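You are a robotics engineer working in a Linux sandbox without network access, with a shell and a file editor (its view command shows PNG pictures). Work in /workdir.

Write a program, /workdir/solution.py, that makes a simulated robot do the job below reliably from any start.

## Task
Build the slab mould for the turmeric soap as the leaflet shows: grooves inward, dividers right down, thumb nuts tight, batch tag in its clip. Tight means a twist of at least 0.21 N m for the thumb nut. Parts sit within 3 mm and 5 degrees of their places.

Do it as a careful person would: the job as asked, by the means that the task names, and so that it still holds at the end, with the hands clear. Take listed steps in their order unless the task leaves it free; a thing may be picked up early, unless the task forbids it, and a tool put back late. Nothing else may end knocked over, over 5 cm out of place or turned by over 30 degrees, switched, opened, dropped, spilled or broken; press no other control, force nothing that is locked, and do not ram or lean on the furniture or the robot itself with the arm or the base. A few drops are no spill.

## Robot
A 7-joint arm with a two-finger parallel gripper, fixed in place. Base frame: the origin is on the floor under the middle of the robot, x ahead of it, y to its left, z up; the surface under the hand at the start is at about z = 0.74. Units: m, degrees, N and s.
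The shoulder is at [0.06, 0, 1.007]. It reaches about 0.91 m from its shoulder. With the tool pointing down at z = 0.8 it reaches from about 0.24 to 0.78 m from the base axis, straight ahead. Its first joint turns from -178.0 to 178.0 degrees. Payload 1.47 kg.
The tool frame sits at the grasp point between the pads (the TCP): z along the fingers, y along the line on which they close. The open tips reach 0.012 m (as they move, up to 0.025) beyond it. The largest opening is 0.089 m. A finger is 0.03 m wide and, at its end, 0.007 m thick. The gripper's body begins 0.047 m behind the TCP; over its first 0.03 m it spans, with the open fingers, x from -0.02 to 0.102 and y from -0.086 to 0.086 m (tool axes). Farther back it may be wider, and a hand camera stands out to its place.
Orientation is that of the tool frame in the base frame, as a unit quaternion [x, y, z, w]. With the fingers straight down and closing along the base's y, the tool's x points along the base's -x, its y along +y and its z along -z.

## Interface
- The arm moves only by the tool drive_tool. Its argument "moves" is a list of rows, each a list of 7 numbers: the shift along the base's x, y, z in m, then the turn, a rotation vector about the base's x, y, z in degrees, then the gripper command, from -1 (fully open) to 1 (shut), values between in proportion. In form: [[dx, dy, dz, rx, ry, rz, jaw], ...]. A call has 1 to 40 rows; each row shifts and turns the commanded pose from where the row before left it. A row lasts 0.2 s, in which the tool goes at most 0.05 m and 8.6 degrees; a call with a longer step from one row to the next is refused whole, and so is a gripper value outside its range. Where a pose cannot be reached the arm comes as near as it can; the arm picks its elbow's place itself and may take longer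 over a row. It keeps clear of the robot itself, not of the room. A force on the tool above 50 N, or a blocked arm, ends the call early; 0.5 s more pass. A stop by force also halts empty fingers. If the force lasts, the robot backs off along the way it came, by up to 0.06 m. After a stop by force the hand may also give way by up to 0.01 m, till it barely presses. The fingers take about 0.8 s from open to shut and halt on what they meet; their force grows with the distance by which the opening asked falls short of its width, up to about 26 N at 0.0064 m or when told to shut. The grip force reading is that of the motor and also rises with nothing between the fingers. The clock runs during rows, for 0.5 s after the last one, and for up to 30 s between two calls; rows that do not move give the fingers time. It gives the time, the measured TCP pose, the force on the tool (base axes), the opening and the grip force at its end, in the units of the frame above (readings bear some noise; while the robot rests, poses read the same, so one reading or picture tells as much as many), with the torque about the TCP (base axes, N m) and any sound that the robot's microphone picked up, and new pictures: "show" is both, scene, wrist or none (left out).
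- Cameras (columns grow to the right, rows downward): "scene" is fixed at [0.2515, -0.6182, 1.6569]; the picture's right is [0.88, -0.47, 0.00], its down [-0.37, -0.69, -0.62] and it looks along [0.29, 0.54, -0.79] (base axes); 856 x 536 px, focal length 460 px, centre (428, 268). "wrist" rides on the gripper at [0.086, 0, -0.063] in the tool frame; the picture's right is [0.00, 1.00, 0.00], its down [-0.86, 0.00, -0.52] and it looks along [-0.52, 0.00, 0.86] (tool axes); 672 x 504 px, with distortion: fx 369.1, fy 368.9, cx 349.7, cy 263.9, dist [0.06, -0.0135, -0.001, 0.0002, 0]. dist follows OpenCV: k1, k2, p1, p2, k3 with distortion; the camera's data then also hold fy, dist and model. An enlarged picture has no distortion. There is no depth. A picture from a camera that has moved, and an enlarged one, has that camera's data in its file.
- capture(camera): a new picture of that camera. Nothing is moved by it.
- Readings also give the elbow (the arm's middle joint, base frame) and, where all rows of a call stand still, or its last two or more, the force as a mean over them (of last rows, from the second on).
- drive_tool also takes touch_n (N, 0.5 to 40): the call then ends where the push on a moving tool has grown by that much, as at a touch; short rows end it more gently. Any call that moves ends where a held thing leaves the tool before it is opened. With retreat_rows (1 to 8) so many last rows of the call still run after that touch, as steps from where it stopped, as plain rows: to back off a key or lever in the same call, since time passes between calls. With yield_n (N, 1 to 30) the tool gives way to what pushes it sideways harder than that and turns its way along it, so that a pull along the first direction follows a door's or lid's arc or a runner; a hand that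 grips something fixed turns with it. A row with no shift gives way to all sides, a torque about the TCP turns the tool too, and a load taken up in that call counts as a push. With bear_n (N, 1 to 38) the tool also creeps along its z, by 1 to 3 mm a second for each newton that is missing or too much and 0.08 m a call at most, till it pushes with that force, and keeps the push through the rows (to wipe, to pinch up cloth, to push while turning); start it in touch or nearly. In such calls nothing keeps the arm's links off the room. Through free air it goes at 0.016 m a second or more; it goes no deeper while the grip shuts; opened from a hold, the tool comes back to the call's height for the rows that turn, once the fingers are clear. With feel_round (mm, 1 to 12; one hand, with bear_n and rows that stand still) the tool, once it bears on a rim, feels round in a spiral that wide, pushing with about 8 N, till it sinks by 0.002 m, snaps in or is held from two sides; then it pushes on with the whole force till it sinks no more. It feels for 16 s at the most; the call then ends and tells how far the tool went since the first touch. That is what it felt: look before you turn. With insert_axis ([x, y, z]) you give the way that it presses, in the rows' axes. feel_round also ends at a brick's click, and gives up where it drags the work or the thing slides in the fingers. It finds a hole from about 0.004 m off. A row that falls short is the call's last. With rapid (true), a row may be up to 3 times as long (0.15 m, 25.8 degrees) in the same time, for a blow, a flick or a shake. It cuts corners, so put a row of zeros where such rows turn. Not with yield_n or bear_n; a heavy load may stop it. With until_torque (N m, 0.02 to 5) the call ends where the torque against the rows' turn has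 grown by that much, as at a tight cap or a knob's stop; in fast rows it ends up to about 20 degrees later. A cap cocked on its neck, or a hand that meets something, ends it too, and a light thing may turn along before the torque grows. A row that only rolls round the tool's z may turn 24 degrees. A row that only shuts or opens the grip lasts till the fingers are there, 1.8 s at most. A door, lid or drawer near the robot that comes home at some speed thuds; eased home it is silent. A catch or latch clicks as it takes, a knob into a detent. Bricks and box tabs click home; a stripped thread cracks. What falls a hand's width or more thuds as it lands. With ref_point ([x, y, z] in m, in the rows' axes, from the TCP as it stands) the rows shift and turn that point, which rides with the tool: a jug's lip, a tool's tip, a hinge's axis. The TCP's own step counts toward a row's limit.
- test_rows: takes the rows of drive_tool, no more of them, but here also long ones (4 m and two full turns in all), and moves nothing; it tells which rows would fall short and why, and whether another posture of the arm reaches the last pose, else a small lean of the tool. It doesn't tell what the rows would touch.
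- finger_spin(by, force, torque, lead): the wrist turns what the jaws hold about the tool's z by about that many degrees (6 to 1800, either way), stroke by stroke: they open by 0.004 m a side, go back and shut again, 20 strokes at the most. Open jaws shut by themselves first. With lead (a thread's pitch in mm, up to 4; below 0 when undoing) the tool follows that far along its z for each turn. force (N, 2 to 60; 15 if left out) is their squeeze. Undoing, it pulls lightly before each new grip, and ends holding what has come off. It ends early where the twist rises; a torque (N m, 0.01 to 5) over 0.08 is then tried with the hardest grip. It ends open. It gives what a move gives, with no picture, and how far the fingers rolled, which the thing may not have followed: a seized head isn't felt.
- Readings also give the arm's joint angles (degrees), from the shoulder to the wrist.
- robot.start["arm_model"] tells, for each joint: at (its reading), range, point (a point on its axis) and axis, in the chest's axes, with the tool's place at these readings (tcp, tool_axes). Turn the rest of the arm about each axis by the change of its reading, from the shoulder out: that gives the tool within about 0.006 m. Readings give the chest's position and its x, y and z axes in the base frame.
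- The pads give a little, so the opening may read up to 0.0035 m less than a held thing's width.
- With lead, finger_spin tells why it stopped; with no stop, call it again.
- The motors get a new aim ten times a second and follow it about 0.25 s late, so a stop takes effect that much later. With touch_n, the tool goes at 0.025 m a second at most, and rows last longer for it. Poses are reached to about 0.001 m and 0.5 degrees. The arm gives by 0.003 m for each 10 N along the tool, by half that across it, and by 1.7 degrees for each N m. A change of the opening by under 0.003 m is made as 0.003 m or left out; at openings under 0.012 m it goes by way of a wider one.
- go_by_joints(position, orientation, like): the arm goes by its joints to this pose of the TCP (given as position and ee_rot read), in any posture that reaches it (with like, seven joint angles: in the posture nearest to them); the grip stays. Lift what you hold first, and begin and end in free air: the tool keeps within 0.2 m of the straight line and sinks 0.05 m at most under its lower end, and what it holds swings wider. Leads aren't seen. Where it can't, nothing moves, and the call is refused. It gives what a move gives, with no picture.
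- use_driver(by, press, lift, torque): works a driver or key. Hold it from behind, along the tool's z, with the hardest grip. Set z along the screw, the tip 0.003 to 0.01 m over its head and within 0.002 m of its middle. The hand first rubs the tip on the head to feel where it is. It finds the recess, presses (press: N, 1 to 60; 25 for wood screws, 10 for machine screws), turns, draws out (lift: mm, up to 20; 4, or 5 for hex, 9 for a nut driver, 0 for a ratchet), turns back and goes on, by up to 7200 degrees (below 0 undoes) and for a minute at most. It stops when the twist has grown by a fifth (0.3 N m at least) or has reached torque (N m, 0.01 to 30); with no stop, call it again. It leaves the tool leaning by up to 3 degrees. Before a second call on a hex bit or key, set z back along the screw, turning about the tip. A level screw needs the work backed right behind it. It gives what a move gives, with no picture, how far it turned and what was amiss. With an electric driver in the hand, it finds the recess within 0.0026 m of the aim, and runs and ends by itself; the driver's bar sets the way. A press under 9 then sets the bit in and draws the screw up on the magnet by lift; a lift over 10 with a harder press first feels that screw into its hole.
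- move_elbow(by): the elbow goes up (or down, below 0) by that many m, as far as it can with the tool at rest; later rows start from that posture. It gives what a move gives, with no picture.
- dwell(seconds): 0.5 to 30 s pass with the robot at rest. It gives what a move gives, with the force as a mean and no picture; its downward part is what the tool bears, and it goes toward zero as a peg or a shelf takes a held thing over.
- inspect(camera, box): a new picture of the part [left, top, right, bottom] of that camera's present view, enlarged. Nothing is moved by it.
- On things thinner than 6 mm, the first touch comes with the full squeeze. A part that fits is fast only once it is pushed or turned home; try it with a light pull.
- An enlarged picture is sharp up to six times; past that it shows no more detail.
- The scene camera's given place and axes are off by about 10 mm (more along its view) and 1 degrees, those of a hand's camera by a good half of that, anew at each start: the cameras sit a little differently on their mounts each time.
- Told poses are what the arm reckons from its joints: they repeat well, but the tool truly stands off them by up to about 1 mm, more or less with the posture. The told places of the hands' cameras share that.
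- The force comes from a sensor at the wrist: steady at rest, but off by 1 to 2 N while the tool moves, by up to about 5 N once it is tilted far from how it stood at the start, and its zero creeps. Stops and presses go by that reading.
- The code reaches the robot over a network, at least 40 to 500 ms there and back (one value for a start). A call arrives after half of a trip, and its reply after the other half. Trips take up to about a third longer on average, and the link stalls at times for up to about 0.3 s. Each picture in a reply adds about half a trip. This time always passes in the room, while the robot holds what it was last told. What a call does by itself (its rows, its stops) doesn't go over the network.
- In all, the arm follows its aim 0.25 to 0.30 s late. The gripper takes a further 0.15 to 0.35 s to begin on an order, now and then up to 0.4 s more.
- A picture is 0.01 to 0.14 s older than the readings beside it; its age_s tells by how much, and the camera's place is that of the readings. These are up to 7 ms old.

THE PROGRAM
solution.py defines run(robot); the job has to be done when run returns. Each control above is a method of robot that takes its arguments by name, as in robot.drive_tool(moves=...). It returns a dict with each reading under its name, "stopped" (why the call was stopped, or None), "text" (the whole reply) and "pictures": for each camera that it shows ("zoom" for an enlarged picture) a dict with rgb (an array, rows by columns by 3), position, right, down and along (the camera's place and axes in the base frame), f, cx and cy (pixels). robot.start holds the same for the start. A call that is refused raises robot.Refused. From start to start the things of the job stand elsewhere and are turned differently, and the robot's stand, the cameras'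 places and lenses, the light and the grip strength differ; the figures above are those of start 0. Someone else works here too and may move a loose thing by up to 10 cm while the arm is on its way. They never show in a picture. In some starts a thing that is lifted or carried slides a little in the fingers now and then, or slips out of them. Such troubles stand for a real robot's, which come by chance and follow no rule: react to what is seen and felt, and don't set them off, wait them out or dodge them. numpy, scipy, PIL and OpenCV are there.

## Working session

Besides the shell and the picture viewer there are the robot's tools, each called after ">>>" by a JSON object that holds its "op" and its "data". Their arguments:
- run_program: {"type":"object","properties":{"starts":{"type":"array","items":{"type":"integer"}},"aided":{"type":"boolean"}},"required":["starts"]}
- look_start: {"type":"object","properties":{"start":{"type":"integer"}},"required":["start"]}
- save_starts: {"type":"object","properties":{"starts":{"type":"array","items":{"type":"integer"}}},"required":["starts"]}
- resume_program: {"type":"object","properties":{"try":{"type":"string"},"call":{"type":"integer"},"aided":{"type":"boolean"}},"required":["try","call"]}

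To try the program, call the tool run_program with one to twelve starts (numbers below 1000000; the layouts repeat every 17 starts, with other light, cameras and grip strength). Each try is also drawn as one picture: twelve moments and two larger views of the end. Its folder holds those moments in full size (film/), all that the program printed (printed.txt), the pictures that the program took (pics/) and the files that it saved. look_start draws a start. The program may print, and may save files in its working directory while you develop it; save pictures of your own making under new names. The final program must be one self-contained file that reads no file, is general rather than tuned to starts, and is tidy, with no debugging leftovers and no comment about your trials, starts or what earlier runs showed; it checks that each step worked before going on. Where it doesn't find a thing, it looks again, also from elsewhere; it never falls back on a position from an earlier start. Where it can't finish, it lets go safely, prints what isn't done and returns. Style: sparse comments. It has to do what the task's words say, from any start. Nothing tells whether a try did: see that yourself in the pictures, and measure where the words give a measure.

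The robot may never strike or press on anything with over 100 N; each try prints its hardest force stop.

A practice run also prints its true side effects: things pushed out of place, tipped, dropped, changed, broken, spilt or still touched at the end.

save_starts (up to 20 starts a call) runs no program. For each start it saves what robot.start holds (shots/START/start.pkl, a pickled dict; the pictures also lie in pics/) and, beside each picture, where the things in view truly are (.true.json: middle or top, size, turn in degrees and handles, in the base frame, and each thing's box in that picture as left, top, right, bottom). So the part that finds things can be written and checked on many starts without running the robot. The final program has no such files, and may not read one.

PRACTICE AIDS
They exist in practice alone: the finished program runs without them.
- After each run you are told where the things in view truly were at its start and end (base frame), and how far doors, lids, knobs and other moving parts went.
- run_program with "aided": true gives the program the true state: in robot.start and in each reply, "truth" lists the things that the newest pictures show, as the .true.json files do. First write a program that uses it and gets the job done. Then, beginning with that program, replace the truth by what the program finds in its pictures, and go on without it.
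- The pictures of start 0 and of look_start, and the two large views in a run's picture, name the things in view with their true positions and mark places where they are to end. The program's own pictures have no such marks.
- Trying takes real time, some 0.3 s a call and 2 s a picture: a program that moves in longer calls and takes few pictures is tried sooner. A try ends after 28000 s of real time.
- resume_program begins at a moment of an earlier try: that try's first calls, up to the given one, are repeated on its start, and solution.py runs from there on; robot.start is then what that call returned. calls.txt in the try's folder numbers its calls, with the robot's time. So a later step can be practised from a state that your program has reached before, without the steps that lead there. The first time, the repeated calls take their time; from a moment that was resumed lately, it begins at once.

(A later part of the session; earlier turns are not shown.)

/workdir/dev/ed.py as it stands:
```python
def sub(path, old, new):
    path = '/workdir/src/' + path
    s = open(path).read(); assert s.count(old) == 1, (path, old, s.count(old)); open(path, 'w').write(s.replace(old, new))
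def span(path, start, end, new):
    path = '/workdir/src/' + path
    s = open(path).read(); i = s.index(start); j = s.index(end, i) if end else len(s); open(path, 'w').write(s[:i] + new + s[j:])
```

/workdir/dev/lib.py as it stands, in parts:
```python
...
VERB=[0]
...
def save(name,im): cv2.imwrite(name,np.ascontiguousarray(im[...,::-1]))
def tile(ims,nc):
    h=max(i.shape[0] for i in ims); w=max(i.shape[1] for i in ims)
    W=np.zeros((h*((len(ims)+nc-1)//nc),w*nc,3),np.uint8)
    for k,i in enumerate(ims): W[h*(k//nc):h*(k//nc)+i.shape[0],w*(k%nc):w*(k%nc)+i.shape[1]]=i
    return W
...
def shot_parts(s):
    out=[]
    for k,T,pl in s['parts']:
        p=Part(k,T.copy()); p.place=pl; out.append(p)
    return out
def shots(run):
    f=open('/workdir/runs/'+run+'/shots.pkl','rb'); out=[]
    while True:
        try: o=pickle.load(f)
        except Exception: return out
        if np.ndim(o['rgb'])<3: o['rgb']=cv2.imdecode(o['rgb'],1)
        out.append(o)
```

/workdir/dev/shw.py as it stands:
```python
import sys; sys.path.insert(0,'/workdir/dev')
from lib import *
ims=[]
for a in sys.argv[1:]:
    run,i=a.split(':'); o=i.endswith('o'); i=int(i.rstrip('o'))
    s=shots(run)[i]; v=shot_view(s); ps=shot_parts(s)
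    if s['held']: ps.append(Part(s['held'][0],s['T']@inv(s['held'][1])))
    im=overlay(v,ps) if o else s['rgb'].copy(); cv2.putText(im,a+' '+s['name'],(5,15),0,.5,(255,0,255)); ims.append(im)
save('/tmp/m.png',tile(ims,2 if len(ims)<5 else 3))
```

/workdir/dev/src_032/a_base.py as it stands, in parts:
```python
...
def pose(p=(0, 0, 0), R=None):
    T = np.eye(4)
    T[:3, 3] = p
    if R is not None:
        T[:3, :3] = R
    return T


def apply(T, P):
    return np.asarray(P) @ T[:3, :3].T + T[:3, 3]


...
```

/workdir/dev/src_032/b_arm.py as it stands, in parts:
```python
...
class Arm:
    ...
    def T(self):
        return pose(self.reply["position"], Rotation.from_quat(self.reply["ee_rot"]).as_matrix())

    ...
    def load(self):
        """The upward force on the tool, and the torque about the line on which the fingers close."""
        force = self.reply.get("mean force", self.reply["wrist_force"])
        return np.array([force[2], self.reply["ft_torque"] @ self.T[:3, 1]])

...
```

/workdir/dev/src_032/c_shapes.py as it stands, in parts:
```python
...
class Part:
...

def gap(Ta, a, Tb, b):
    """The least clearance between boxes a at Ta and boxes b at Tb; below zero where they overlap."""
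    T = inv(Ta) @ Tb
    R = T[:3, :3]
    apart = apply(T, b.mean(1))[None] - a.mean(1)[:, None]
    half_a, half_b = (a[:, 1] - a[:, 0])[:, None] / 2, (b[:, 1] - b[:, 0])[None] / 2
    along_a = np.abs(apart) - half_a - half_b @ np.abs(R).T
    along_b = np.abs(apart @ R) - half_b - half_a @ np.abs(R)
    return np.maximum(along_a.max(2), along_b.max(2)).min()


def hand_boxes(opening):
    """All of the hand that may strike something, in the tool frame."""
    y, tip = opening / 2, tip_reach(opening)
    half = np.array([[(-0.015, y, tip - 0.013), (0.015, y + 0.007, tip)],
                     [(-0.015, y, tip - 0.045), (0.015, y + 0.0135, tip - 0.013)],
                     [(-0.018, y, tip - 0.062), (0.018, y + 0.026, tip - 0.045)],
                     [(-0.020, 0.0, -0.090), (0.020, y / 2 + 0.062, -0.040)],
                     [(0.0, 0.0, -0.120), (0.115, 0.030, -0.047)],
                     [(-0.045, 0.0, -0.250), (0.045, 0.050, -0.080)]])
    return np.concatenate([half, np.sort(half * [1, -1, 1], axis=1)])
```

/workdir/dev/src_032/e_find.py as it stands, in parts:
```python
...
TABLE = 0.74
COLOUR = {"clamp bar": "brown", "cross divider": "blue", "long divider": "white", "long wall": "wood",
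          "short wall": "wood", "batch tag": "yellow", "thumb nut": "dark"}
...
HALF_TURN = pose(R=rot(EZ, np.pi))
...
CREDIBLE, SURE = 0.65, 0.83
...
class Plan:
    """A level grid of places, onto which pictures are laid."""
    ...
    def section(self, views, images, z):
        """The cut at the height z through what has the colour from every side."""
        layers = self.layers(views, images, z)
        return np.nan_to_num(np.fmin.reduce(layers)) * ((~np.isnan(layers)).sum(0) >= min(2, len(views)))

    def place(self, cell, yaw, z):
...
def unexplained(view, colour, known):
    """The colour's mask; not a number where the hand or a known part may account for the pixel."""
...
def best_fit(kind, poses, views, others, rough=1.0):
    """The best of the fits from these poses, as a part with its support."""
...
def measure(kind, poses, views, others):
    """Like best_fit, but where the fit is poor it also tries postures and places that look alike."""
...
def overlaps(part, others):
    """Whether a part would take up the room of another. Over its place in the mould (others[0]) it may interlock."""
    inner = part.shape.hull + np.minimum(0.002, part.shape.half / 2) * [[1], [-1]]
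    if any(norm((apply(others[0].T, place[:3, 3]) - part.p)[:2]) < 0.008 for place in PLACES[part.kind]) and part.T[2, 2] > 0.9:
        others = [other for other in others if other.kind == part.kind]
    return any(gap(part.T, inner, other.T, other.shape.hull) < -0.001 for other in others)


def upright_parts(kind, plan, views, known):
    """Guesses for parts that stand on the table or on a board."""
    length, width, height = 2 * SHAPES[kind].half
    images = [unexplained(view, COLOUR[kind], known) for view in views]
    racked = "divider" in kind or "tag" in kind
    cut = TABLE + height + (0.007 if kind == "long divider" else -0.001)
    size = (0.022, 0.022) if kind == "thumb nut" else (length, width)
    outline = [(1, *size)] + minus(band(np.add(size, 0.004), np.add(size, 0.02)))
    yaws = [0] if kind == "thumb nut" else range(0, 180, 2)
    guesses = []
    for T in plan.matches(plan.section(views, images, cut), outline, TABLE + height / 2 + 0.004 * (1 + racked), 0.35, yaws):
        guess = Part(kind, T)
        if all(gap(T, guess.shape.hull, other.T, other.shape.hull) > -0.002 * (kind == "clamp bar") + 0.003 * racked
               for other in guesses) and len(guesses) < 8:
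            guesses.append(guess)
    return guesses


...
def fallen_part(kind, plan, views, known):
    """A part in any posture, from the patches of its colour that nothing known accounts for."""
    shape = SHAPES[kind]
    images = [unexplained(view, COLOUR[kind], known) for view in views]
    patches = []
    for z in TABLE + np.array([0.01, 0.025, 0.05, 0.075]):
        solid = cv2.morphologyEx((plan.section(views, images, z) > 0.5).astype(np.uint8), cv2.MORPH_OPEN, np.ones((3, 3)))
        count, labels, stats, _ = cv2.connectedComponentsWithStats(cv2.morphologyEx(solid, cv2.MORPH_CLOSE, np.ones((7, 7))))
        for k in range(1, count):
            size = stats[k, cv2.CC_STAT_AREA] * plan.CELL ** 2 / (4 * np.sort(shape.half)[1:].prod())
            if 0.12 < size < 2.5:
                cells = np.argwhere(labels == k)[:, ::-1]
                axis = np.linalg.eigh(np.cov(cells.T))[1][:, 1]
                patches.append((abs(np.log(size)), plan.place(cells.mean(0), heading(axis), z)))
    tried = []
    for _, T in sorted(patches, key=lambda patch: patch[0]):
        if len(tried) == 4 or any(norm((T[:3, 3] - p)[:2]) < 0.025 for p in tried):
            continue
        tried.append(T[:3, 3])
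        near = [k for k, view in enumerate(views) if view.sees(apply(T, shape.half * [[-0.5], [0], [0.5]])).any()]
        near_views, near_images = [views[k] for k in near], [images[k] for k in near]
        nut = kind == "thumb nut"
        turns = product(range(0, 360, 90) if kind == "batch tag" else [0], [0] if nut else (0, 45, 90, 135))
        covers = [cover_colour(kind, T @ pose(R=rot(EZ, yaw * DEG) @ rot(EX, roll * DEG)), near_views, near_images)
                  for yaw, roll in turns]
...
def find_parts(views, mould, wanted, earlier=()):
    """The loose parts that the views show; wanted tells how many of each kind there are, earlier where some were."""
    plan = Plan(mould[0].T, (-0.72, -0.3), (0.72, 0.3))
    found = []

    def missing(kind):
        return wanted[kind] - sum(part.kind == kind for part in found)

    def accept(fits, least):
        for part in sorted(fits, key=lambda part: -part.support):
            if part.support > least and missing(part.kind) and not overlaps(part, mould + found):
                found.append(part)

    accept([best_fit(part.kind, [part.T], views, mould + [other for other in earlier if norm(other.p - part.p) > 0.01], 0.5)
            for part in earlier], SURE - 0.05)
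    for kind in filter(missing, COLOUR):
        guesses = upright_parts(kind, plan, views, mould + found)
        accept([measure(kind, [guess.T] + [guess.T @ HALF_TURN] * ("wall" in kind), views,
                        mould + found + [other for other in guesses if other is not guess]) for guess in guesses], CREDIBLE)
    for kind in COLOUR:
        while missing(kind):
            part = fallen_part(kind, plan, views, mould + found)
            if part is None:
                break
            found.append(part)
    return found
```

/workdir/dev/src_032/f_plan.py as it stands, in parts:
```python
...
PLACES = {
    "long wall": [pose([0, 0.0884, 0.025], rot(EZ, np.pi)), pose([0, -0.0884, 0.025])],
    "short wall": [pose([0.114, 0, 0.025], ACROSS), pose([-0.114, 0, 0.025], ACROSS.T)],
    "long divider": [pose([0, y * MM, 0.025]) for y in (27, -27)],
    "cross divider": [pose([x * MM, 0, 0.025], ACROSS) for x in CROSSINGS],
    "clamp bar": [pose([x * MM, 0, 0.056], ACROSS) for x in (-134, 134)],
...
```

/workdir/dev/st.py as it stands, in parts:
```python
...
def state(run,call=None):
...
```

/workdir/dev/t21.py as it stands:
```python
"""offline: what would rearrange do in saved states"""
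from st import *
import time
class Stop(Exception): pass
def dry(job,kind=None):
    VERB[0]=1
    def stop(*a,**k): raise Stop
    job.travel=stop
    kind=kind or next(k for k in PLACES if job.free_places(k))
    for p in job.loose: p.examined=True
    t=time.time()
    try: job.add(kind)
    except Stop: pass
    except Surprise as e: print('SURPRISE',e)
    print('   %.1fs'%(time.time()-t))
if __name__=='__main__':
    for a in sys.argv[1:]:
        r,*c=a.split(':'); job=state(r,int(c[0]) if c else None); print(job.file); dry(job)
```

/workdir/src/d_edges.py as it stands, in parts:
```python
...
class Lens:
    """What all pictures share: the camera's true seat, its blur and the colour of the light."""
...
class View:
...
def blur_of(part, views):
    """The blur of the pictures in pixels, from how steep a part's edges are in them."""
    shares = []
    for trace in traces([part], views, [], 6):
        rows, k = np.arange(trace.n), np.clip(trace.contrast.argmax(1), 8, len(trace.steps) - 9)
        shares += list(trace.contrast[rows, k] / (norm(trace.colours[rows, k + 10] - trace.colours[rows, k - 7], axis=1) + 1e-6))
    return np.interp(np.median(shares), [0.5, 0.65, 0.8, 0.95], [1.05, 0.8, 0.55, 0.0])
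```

```bash
cd /workdir; cat > dev/t23.py <<'E'
"""offline: every survey after the first, redone with the present finder; RUN[:n]"""
from lib import *
import time,re
def surveys(run):
    S=shots(run); L=open('/workdir/runs/%s/log.txt'%run).read().split('\n'); out=[]; last=0
    for l in L:
        m=re.match(r'\s+\[(\d+) ',l)
        if m: last=int(m.group(1))
        if l.startswith('survey'):
            n=int(l.split(' seat')[0].split()[-1]); out.append((last-n+1,last+1,l.split(' seat')[0]))
    return S,out
def setup(S,a,b):
    lens=Lens(); lens.seat=S[a+1]['seat']; lens.cast=S[a+1]['cast']; mk=lambda s: View(s,s['T'],s['w'],lens)
    ps=shot_parts(S[a+1]); mould=[p for p in ps if p.place is not None or p.kind in('base','clip')]
    lens.blur=blur_of(shot_parts(S[9])[0],[mk(s) for s in S[:12] if s['name']=='begin'][-5:])
    k=a-1
    while k>0 and S[k]['name'] in('overview','search_base'): k-=1
    earlier=[p for p in shot_parts(S[k]) if p.place is None and p.kind not in('base','clip')]
    wanted={n:len(PLACES[n])-sum(p.kind==n for p in mould) for n in PLACES}
    return [mk(s) for s in S[a:b]],mould,wanted,earlier
def tag(F): return ' '.join('%s%s%.0f'%(p.kind[0],p.kind.split()[1][0],p.support*100) for p in F)
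if __name__=='__main__':
  VERB[0]='-v' in sys.argv
  for arg in [a for a in sys.argv[1:] if a[0]!='-']:
    run,*which=arg.split(':'); S,ss=surveys(run)
    for n,(a,b,line) in enumerate(ss):
        if (which and str(n) not in which[0].split(',')) or not n: continue
        V,mould,wanted,earlier=setup(S,a,b)
        if '-l' in sys.argv: print(run,n,a,b,line,'| want',sum(wanted.values())); continue
        t=time.time(); F=find_parts(V[:10],mould,wanted,earlier); n1=len(F); k=10
        while k<min(len(V),16) and (len(F)<sum(wanted.values()) or min(p.support for p in F)<SURE): k+=3; F=find_parts(V[:k],mould,wanted,F)
        old=line.split()[1:-1]
        print(run,n,'shots %d-%d'%(a,b),'want',sum(wanted.values()),'was',len(old),[o for o in old if int(o[2:])<83],'now',n1,len(F),tag([p for p in F if p.support<SURE]),'%.0fs'%(time.time()-t),flush=True)
        if which:
            for p in F:
                if p.T[2,2]<0.995 or p.p[2]>0.79: print('    ',p.kind,p.p*1e3,p.T[2,:3],'%.2f'%p.support)
E
cd dev; python t23.py -l 032_start122 032_start135 032_start160 032_start127 032_start155 032_start129 | awk '{n=NF-7-2; if ($NF!=NF-9) print}' | cut -c1-140
```

```text
032_start122 1 26 36 survey sw96 cd95 cd94 sw94 cd94 cd94 tn93 tn93 tn91 bt91 tn90 ld90 ld89 lw95 10 | want 16
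032_start122 6 160 194 survey bt94 cd93 cd93 cb92 cb92 tn91 tn90 tn90 tn90 34 | want 10
032_start122 7 206 234 survey bt93 cb92 cb92 tn90 tn90 tn90 tn90 28 | want 8
032_start122 8 234 262 survey bt93 cb93 cb92 tn90 tn90 tn90 tn89 28 | want 8
032_start122 9 262 290 survey bt93 cb92 cb92 tn91 tn91 tn90 tn90 28 | want 8
032_start122 10 290 318 survey cb92 cb92 bt91 tn90 tn90 tn90 tn90 28 | want 8
032_start122 11 318 346 survey bt94 cb93 cb92 tn91 tn91 tn90 tn90 28 | want 8
032_start135 1 40 53 survey sw92 cd92 cb92 cb92 tn92 cd92 tn91 cd91 ld91 tn90 ld90 bt89 tn88 sw70 13 | want 15
032_start135 2 57 73 survey cb93 cd93 sw93 cd93 cb92 tn92 cd92 ld91 tn91 tn91 ld90 bt89 tn88 sw70 16 | want 15
032_start135 3 77 90 survey cd93 cb93 cb93 cd93 cd93 sw92 tn92 ld92 tn91 tn91 ld91 bt89 tn88 sw76 13 | want 15
032_start135 4 94 107 survey cd93 cb93 cb92 sw91 cd91 tn91 cd91 tn91 ld91 ld90 tn89 bt88 tn86 sw77 13 | want 15
032_start135 5 111 124 survey cd94 cb93 cd93 cb92 cd92 sw92 ld91 tn91 ld91 tn90 tn90 tn87 bt85 sw77 13 | want 15
032_start135 9 230 261 survey cb93 tn90 tn90 bt90 tn90 tn89 31 | want 7
032_start135 10 267 295 survey bt91 tn90 tn90 tn90 tn88 28 | want 6
032_start135 11 295 323 survey bt91 tn91 tn90 tn90 tn89 28 | want 6
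032_start135 12 323 351 survey tn90 tn90 bt90 tn89 tn88 28 | want 6
032_start135 13 351 379 survey bt91 tn91 tn90 tn89 tn88 28 | want 6
032_start135 14 379 407 survey bt90 tn90 tn90 tn89 tn88 28 | want 6
032_start160 5 97 107 survey cd93 cb93 tn93 tn92 bt91 tn91 tn91 ld91 ld90 cb89 cd89 sw96 10 | want 14
032_start160 8 192 223 survey cb89 tn89 tn89 tn88 tn88 bt88 31 | want 7
032_start127 1 20 30 survey bt96 cd94 sw94 sw94 lw94 cd94 cd93 cd93 tn92 tn92 tn92 ld89 tn88 cb84 ld90 lw93 10 | want 17
032_start127 7 131 141 survey cd94 tn93 cd93 cd93 bt93 cd93 tn92 tn92 tn91 ld89 cb81 ld91 10 | want 13
032_start127 11 247 287 survey tn92 tn91 tn91 bt89 40 | want 5
032_start127 12 302 336 survey bt90 34 | want 2
032_start155 3 97 107 survey bt96 cd94 cd93 tn93 tn92 cd92 cd86 tn84 tn84 ld91 10 | want 12
032_start155 9 290 321 survey bt94 31 | want 2
032_start155 10 321 349 survey bt94 28 | want 2
032_start129 6 138 148 survey cd95 cd94 cd93 cd93 tn92 tn92 tn92 tn91 bt90 ld89 cb80 ld89 10 | want 13
032_start129 12 298 326 survey  28 | want 1
```

```bash
cd /workdir; python dev/shw.py 032_start122:160o 032_start135:240o 032_start160:192o 032_start160:203o 032_start127:247o 032_start129:298o
```

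```text
(no output)
```

View /tmp/m.png

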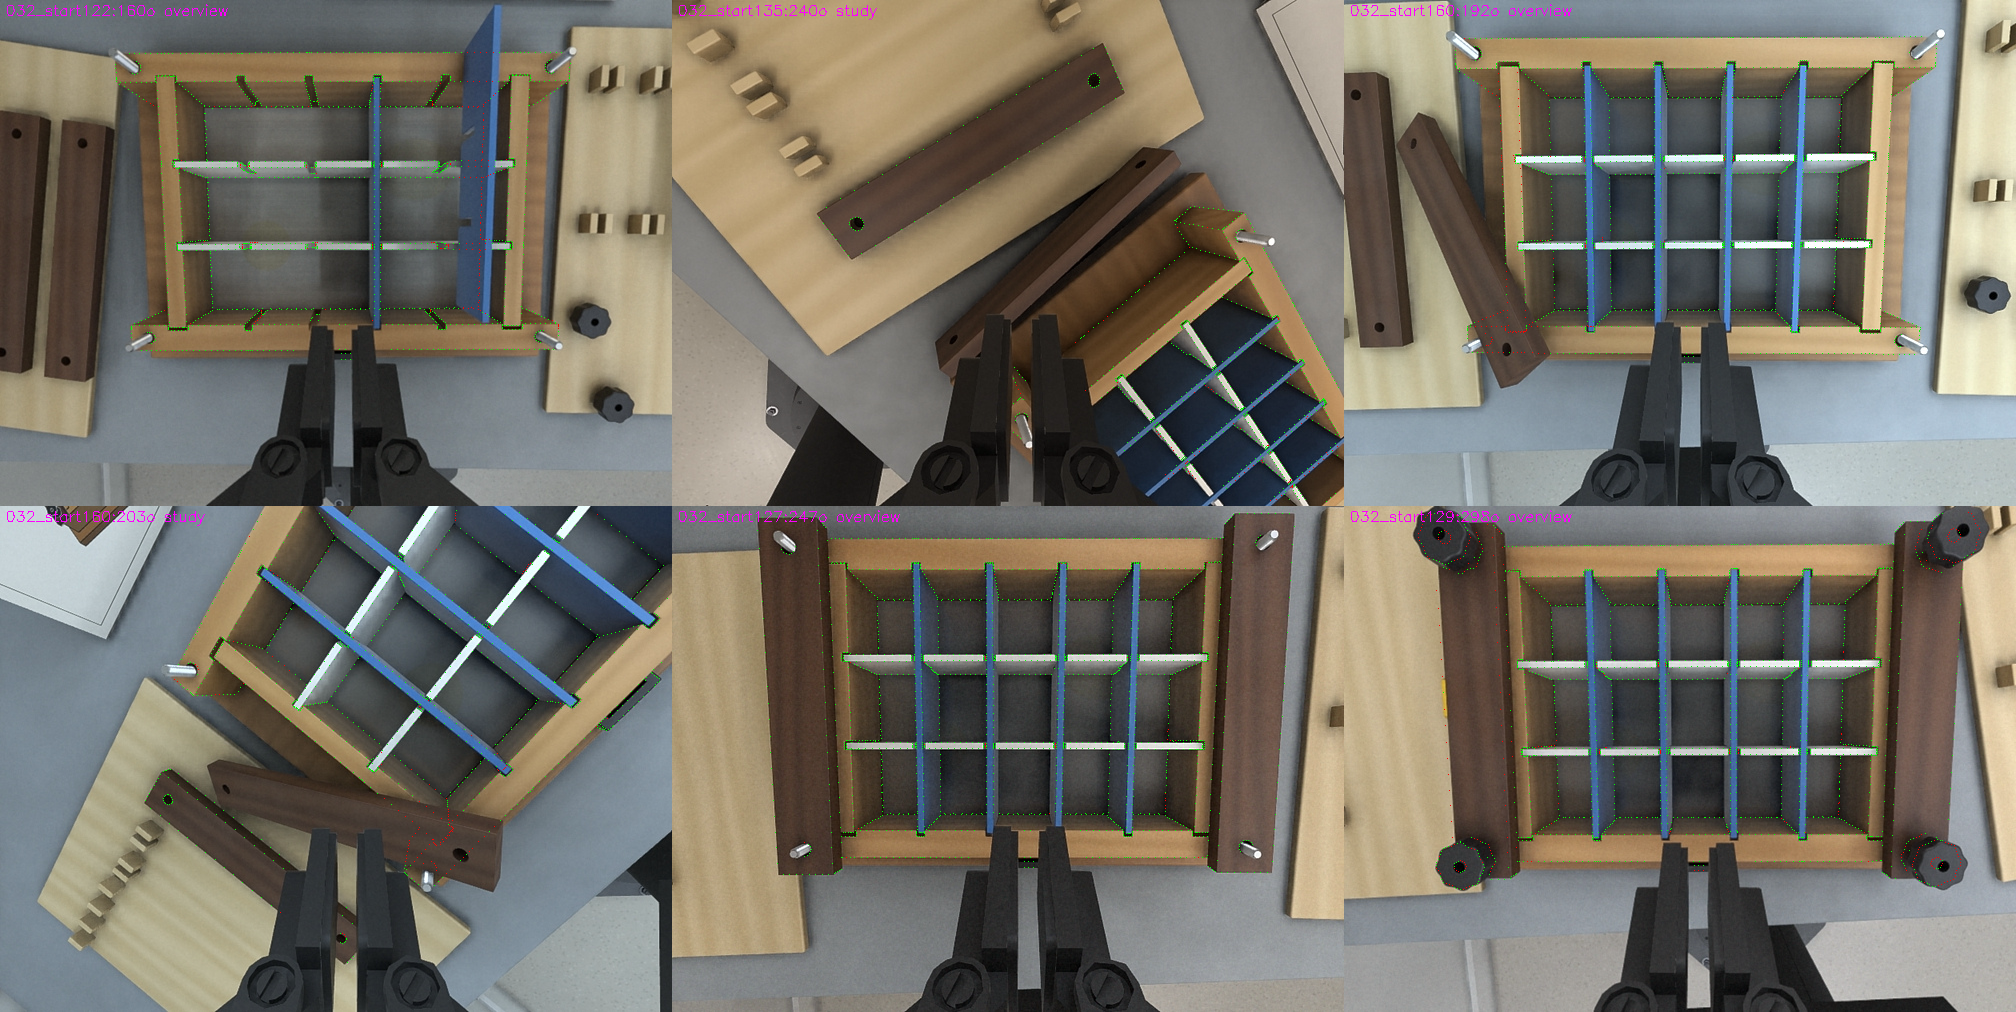

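```bash
cd /workdir/dev; python t23.py -v 032_start122:6 032_start135:9,1 032_start160:8 2>&1 | cut -c1-150 | head -50
```

```text
    fallen? cross divider [613.94   8.37 770.47] [ 0.1  -0.4  -0.91] 0.78
    fallen? cross divider [629.99   0.37 776.87] [ 0.12 -0.45 -0.88] 0.68
    fallen? cross divider [629.29  -2.72 778.24] [ 0.09 -0.37 -0.93] 0.68
    fallen? cross divider [699.7   69.17 784.69] [-0.01  0.4   0.92] 0.7
    fallen? cross divider [629.9    0.47 777.23] [-0.12  0.47 -0.87] 0.68
    fallen? cross divider [698.47  73.44 781.25] [-0.    0.33  0.95] 0.92
032_start122 6 shots 160-194 want 10 was 9 [] now 9 9  55s
     cross divider [ 658.52 -218.32  772.96] [ 0.   -0.14  0.99] 0.93
032_start135 1 shots 40-53 want 15 was 14 ['sw70'] now 14 15 cd77 sw73 22s
     cross divider [ 604.68 -248.84  772.53] [-0.    0.14  0.99] 0.77
     short wall [ 580.15 -241.61  770.02] [0.   0.13 0.99] 0.73
032_start135 9 shots 230-261 want 7 was 6 [] now 6 6  9s
    fallen? clamp bar [281.98 447.7  796.58] [0.38 0.24 0.9 ] 0.87
    fallen? clamp bar [281.98 447.7  796.58] [-0.38 -0.24  0.9 ] 0.87
    fallen? clamp bar [281.98 447.7  796.58] [-0.38 -0.24  0.9 ] 0.87
    fallen? clamp bar [357.47 402.29 759.72] [ 0.14 -0.97  0.18] 0.76
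    fallen? clamp bar [281.71 447.86 796.3 ] [0.37 0.24 0.9 ] 0.85
    fallen? clamp bar [281.71 447.86 796.3 ] [0.37 0.24 0.9 ] 0.85
    fallen? clamp bar [281.71 447.86 796.3 ] [-0.37 -0.24  0.9 ] 0.85
    fallen? clamp bar [281.71 447.86 796.3 ] [0.37 0.24 0.9 ] 0.85
    fallen? clamp bar [281.71 447.86 796.3 ] [0.37 0.24 0.9 ] 0.85
    fallen? clamp bar [281.71 447.86 796.3 ] [-0.37 -0.24  0.9 ] 0.85
032_start160 8 shots 192-223 want 7 was 6 [] now 6 6  51s
```

```bash
cd /workdir/dev; cat > /tmp/a.py <<'E'
import sys; sys.path.insert(0,'/workdir/dev')
from t23 import *
S,ss=surveys('032_start135'); a,b,_=ss[9]; V,mould,wanted,earlier=setup(S,a,b); V=V[:13]
F=find_parts(V,mould,wanted,earlier)
plan = Plan(mould[0].T, (-0.45, -0.2), (0.0, 0.2))
ims=[unexplained(v,'brown',mould+F) for v in V]
g=lambda im: np.dstack([np.nan_to_num(im)*255,np.nan_to_num(im)*255,np.where(np.isnan(im),160,np.nan_to_num(im)*255)]).astype(np.uint8)
out=[cv2.resize(g(plan.section(V,ims,TABLE+z))[::-1],(336,252)) for z in (.01,.025,.05)]
out+=[cv2.resize(g(im),(336,252)) for im in [ims[k] for k in (0,1,2,3,4,5,10,11,12)]]
save('/tmp/m.png',tile(out,4))
E
python /tmp/a.py
```

```text
(no output)
```

View /tmp/m.png

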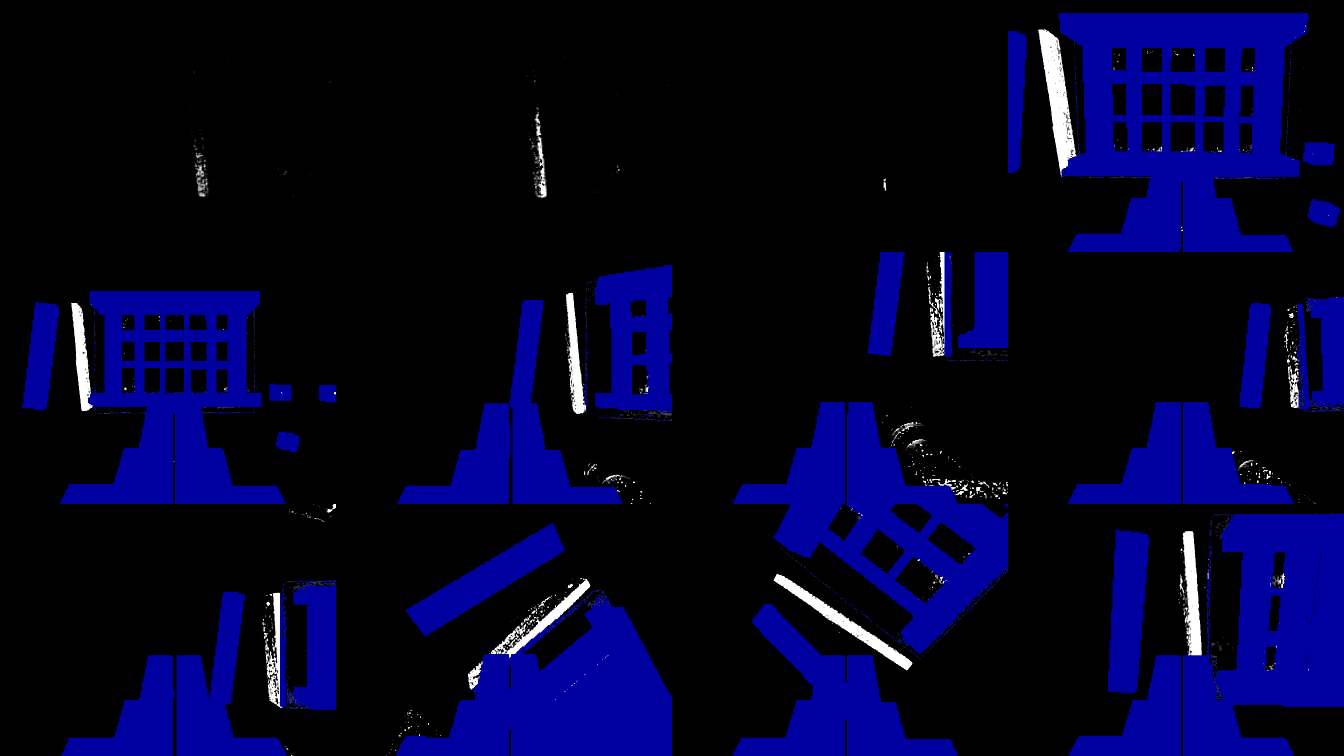

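```bash
cd /workdir/dev; python - <<'E'
from ed import *
span('c_shapes.py','def gap(','def hand_boxes','''def gap(Ta, a, Tb, b):
    """The least clearance between boxes a at Ta and boxes b at Tb; below zero where they overlap."""
    T = inv(Ta) @ Tb
    R = T[:3, :3]
    x, y, z = R
    across = np.array([[0 * x, -z, y], [z, 0 * x, -x], [-y, x, 0 * x]]).transpose(1, 0, 2).reshape(3, 9)
    lengths = norm(across, axis=0)
    axes = np.c_[np.eye(3), R, across[:, lengths > 0.01] / lengths[lengths > 0.01]]
    between = np.abs((apply(T, b.mean(1))[None] - a.mean(1)[:, None]) @ axes)
    reach_a, reach_b = (a[:, 1] - a[:, 0]) / 2 @ np.abs(axes), (b[:, 1] - b[:, 0]) / 2 @ np.abs(R.T @ axes)
    return (between - reach_a[:, None] - reach_b).max(2).min()


''')
sub('e_find.py','''        """The cut at the height z through what has the colour from every side."""
        layers = self.layers(views, images, z)
        return np.nan_to_num(np.fmin.reduce(layers)) * ((~np.isnan(layers)).sum(0) >= min(2, len(views)))
''','''        """The cut at the height z through what has the colour: the least and the mean of what the views show."""
        layers = self.layers(views, images, z)
        seen = (~np.isnan(layers)).sum(0, dtype=np.float32)
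        return np.nan_to_num([np.fmin.reduce(layers), np.nansum(layers, 0) / np.maximum(seen, 1)]) * (seen >= min(2, len(views)))
''')
sub('e_find.py','''def upright_parts(kind, plan, views, known):
    """Guesses for parts that stand on the table or on a board."""''','''def upright_parts(kind, plan, views, known, floor):
    """Guesses for parts that stand at the height of floor, or on a board there."""''')
sub('e_find.py','''    cut = TABLE + height +''','''    cut = floor + height +''')
sub('e_find.py','''plan.section(views, images, cut), outline, TABLE + height / 2''','''plan.section(views, images, cut)[0], outline, floor + height / 2''')
span('e_find.py','''    for z in TABLE + np.array([0.01''','''        count, labels''','''    for z in TABLE + np.array([0.01, 0.025, 0.05, 0.075, 0.1]):
        least, mean = plan.section(views, images, z)
        solid = cv2.morphologyEx(((least > 0.5) | (mean > 0.75)).astype(np.uint8), cv2.MORPH_OPEN, np.ones((3, 3)))
''')
sub('e_find.py','''        if len(tried) == 4 or any(norm((T[:3, 3] - p)[:2]) < 0.025 for p in tried):''','''        if len(tried) == 5 or any(norm((T[:3, 3] - p) * [1, 1, 0.7]) < 0.025 for p in tried):''')
span('e_find.py','''    accept([best_fit(part.kind, [part.T], views, mould + [other''',None,'''    def stand_on(floor):
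        for kind in filter(missing, COLOUR):
            guesses = upright_parts(kind, plan, views, mould + found, floor)
            accept([measure(kind, [guess.T] + [guess.T @ HALF_TURN] * ("wall" in kind), views,
                            mould + found + [other for other in guesses if other is not guess]) for guess in guesses], CREDIBLE)

    accept([best_fit(part.kind, [part.T], views, mould + [other for other in earlier if norm(other.p - part.p) > 0.01], 0.5)
            for part in earlier], SURE - 0.05)
    stand_on(TABLE)
    if len(mould) > 2:
        stand_on(TABLE + 0.066)
    for kind in COLOUR:
        while missing(kind):
            part = fallen_part(kind, plan, views, mould + found)
            if part is None:
                break
            found.append(part)
    # Parts that hide each other are made out better once the others are known.
    accept([best_fit(part.kind, [part.T], views, mould + found) for part in earlier
            if missing(part.kind) and not overlaps(part, mould + found)], CREDIBLE)
    return found
''')
E
python - <<'E'
from lib import *
import time
rng=np.random.default_rng(0)
# check against sampling
a=np.array([[(-.1,-.01,-.02),(.1,.01,.02)]]); b=np.array([[(-.05,-.02,-.01),(.05,.02,.01)]])
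P=rng.uniform(b[0,0],b[0,1],(40000,3)); wrong=0
for _ in range(300):
    T=pose(rng.uniform(-.05,.05,3),Rotation.random(random_state=rng).as_matrix()); g=gap(np.eye(4),a,T,b)
    Q=apply(T,P); hit=((Q>a[0,0])&(Q<a[0,1])).all(1).any()
    wrong+= (g>0 and hit) or (g<-0.002 and not hit)
print('wrong',wrong); t=time.time()
for _ in range(2000): gap(np.eye(4),hand_boxes(0.02),T,b)
print((time.time()-t)/2,'ms')
E
python t23.py -v 032_start122:6 032_start135:9,1 032_start160:8 2>&1 | cut -c1-150 | head -50
```

```text
wrong 0
0.06120038032531738 ms
032_start122 6 shots 160-194 want 10 was 9 [] now 10 10  4s
     cross divider [ 658.44 -218.36  773.35] [ 0.   -0.14  0.99] 0.93
     cross divider [626.66  27.39 835.39] [-0.01  0.    1.  ] 0.88
032_start135 1 shots 40-53 want 15 was 14 ['sw70'] now 14 15 cd77 sw73 21s
     cross divider [ 604.68 -248.84  772.53] [-0.    0.14  0.99] 0.77
     short wall [ 580.15 -241.61  770.02] [0.   0.13 0.99] 0.73
    fallen? clamp bar [526.14 231.15 761.1 ] [-0.04  0.98  0.17] 0.93
032_start135 9 shots 230-261 want 7 was 6 [] now 7 7  6s
     clamp bar [526.14 231.15 761.1 ] [-0.04  0.98  0.17] 0.93
    fallen? clamp bar [281.98 447.7  796.58] [0.38 0.24 0.9 ] 0.87
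032_start160 8 shots 192-223 want 7 was 6 [] now 7 7  6s
     clamp bar [281.98 447.7  796.58] [0.38 0.24 0.9 ] 0.87
```

```bash
cd /workdir/dev; cat > t24.py <<'E'
"""offline: survey RUN:n redone, then what add would do"""
from t23 import *
from st import state
from t21 import dry
import os
def job_at(run,n):
    f='/tmp/job_%s_%d.pkl'%(run,n)
    job=state(run)
    if not os.path.exists(f):
        S,ss=surveys(run); a,b,_=ss[n]; V,mould,wanted,earlier=setup(S,a,b)
        F=find_parts(V[:13],mould,wanted,earlier)
        pickle.dump([[(p.kind,p.T,p.place,p.support) for p in ps] for ps in (mould,F)],open(f,'wb'))
    def P(k,T,pl,s):
        p=Part(k,T); p.place,p.support=pl,s; return p
    job.mould,job.loose=([P(*x) for x in ps] for ps in pickle.load(open(f,'rb'))); job.base=job.mould[0]
    return job
if __name__=='__main__':
    for a in sys.argv[1:]:
        run,n=a.split(':'); job=job_at(run,int(n)); print(a); dry(job)
E
python t24.py 032_start122:6 032_start135:9 032_start160:8 2>&1 | cut -c1-220
```

```text
032_start122:6
# cross divider [78.45 16.19 74.88] [  0.06   0.3  100.  ] cost 0.00 G [ 0.   0.  13.8] z [   0.   -0. -100.] 0s
   0.1s
    fallen? clamp bar [526.19 231.16 761.18] [ 0.04 -0.98  0.17] 0.91
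032_start135:9
# clamp bar [-270.59   -4.29   -5.93] [ 0.04  2.72 99.96] cost 0.00 G [ 0.    0.   20.05] z [   0.   -0. -100.] 0s
   0.0s
    fallen? clamp bar [281.71 447.86 796.3 ] [0.37 0.24 0.9 ] 0.85
032_start160:8
# clamp bar [-153.96  -21.81   36.16] [37.35 23.87 89.64] cost 0.00 G [-0.   -0.   20.05] z [   0.    0. -100.] 0s
   0.0s
```

```bash
cd /workdir; python - <<'E'
import json,glob,sys
sys.path.insert(0,'dev')
import numpy as np
for s in (0,1,2,4,7,9,11,16):
    f=glob.glob('shots/%d/**/*scene*.true.json'%s,recursive=True)
    if not f: print(s,'none'); continue
    T=json.load(open(f[0])); T=T if isinstance(T,list) else T.get('things',T)
    if s==0: print(sorted({t['name'] for t in T}))
    print(s,[(t['name'],np.round(t.get('centre',t.get('top')),3).tolist(),t.get('size'),t.get('yaw')) for t in T if 'tray' in t['name'] or 'board' in t['name'] or 'rack' in t['name']])
E
cat dev/want.txt | head -5
```

```text
['batch tag', 'clamp bar', 'cross divider', 'long divider', 'long mould wall', 'mould base', 'short mould wall', 'thumb nut']
0 []
1 []
2 []
4 []
7 []
9 []
11 []
16 []
026_start134/s166
```

```bash
cd /workdir
for r in 122 129 160; do echo == $r; grep -v "survey [0-9]*s\]\|refused\|STATE\|stop:\|overview\|  mould" runs/032_start$r/log.txt | grep -B9 -m2 "not where" | cut -c1-150; done
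```

```text
== 122
SURPRISE the part slipped out
   [69 study 578s]
   [70 study 584s]
   [71 study 589s]
survey cd94 cd94 cb93 cb93 bt92 cd92 tn92 tn91 ld91 tn91 ld90 tn90 cd94 sw68 13 seat [  1.7  -3.6 -14.   -0.1   0.2   0.4] cpu 90s mem 217MB
   [72 study 609s]
   [73 study 616s]
   [74 study 620s]
   examined 0.63 [-0.   1.3 -0.5  2.8  0.   0. ] [  0.2 -19.3  98.1]
SURPRISE the short wall is not where it was thought to be
   [85 study 686s]
   [86 study 693s]
   [87 study 697s]
survey cd94 cd94 cb93 cd93 cd93 cb93 bt92 tn91 ld91 tn91 tn91 ld91 tn90 sw67 13 seat [  1.7  -3.6 -14.   -0.1   0.2   0.4] cpu 113s mem 217MB
   [88 study 714s]
   [89 study 720s]
   [90 study 725s]
   examined 0.61 [ 0.1  0.2 -0.2  0.1 -0.1 -0. ] [  0.1 -21.1  97.8]
SURPRISE the short wall is not where it was thought to be
== 129
    fallen? long wall [489.7 541.5 760.6] [ 0.1 -0.9  0.4] 0.77
   [36 study 320s]
   [37 study 328s]
   [38 study 332s]
survey sw95 sw95 cd94 cd93 cd93 tn93 tn92 cd92 tn92 tn91 ld91 cb90 bt90 cb90 ld89 lw67 13 seat [-0.9 -3.8  2.9 -0.  -0.2  0. ] cpu 69s mem 215MB
   [39 study 350s]
   [40 study 357s]
   [41 study 362s]
   examined 0.63 [-0.2 -1.4  0.2 -3.8  0.2 -0. ] [-10.  -19.9  97.5]
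SURPRISE the long wall is not where it was thought to be
    fallen? long wall [489.5 541.4 762.4] [ 0.1 -0.9  0.5] 0.76
   [52 study 449s]
   [53 study 457s]
   [54 study 462s]
survey sw95 cd95 sw94 cd94 cd93 cd93 tn93 tn93 tn93 tn91 cb91 bt90 cb89 ld89 ld87 lw66 13 seat [-0.9 -3.8  2.9 -0.  -0.2  0. ] cpu 102s mem 215MB
   [55 study 480s]
   [56 study 486s]
   [57 study 491s]
   examined 0.63 [-0.4 -1.1 -0.2 -2.7  0.3 -0. ] [ -9.8 -19.4  97.6]
SURPRISE the long wall is not where it was thought to be
== 160
# rearrange long wall [(array([-598.6,   39.2,   -9.5]), array([  0. , 100. ,   0.9]))]
   shelves 8
   drag [ 45.8 -38.8   0. ] [-60.6  55.1 -57.4]
   [53 locate 398s]
   locate 0.97 248 [ 0.5  0.2 -0.   0.   0.1  0. ]
   [54 study 417s]
   [55 study 424s]
   [56 study 428s]
   examined 0.23 [  -2.6    2.6   -1.8 -173.9    1.9    1. ] [ -2.2 -99.5   9.7]
SURPRISE the long wall is not where it was thought to be
```

```bash
cd /workdir; python dev/shw.py 032_start122:74o 032_start129:41o 032_start160:53o 032_start160:56; grep -A12 "drag \[ 45.8" runs/032_start160/trace.txt | cut -c1-170
```

```text
   drag [ 45.8 -38.8   0. ] [-60.6  55.1 -57.4]
@211 395s travel<my_travel [ 30.  805.3 891.4] tilt [-34.8  31.6] yaw 47.6 F [-3.6 -0.6  0.5] M [  1. -40. -41.] w 5.8  
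@212 397s elbow_up<travel<my_travel<drag [ 30.2 805.2 892.6] tilt [-35.   31.5] yaw 47.8 F [-3.7 -0.7  0. ] M [  5. -34. -39.] w 5.8  
@213 398s elbow_up<travel<my_travel<drag [ 29.4 804.9 891.5] tilt [-34.8  31.5] yaw 47.7 F [-3.5 -0.6  0.5] M [ -2. -39. -38.] w 5.8  
   [53 locate 398s]
   locate 0.97 248 [ 0.5  0.2 -0.   0.   0.1  0. ]
@215 403s creep<drag [ 30.4 805.3 804.2] tilt [-34.8  31.6] yaw 47.8 F [-3.8 -1.2  0.1] M [  9. -37. -45.] w 5.8  
@216 405s creep<drag [ 30.3 804.8 784.5] tilt [-34.7  31.6] yaw 47.7 F [-3.4 -0.6  0.4] M [  1. -36. -36.] w 5.1 stopped in row 8: the force on the tool changed by as muc
      stop: stopped in row 8: the force on the tool changed by as much as was asked; the commanded pos
@217 406s drag<rearrange [ 30.3 805.2 784.4] tilt [-34.7  31.7] yaw 47.7 F [-3.2 -2.3  3.7] M [  3. -31. -38.] w 5.8  
@218 410s creep<drag [ 74.8 768.3 784.5] tilt [-34.8  31.8] yaw 47.8 F [-4.3  0.9  3.9] M [  6. -30. -41.] w 5.1  
@219 411s withdraw<drag [108.8 735.7 812.8] tilt [-34.7  31.6] yaw 47.8 F [-3.4 -1.2  0.2] M [  6. -33. -40.] w 5.8  
@220 415s travel<my_travel [ 34.7 732.2 895.4] tilt [ 6.2 24.4] yaw 4.2 F [-1.5 -0.7  1.9] M [ -6. -13. -12.] w 5.8  
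```

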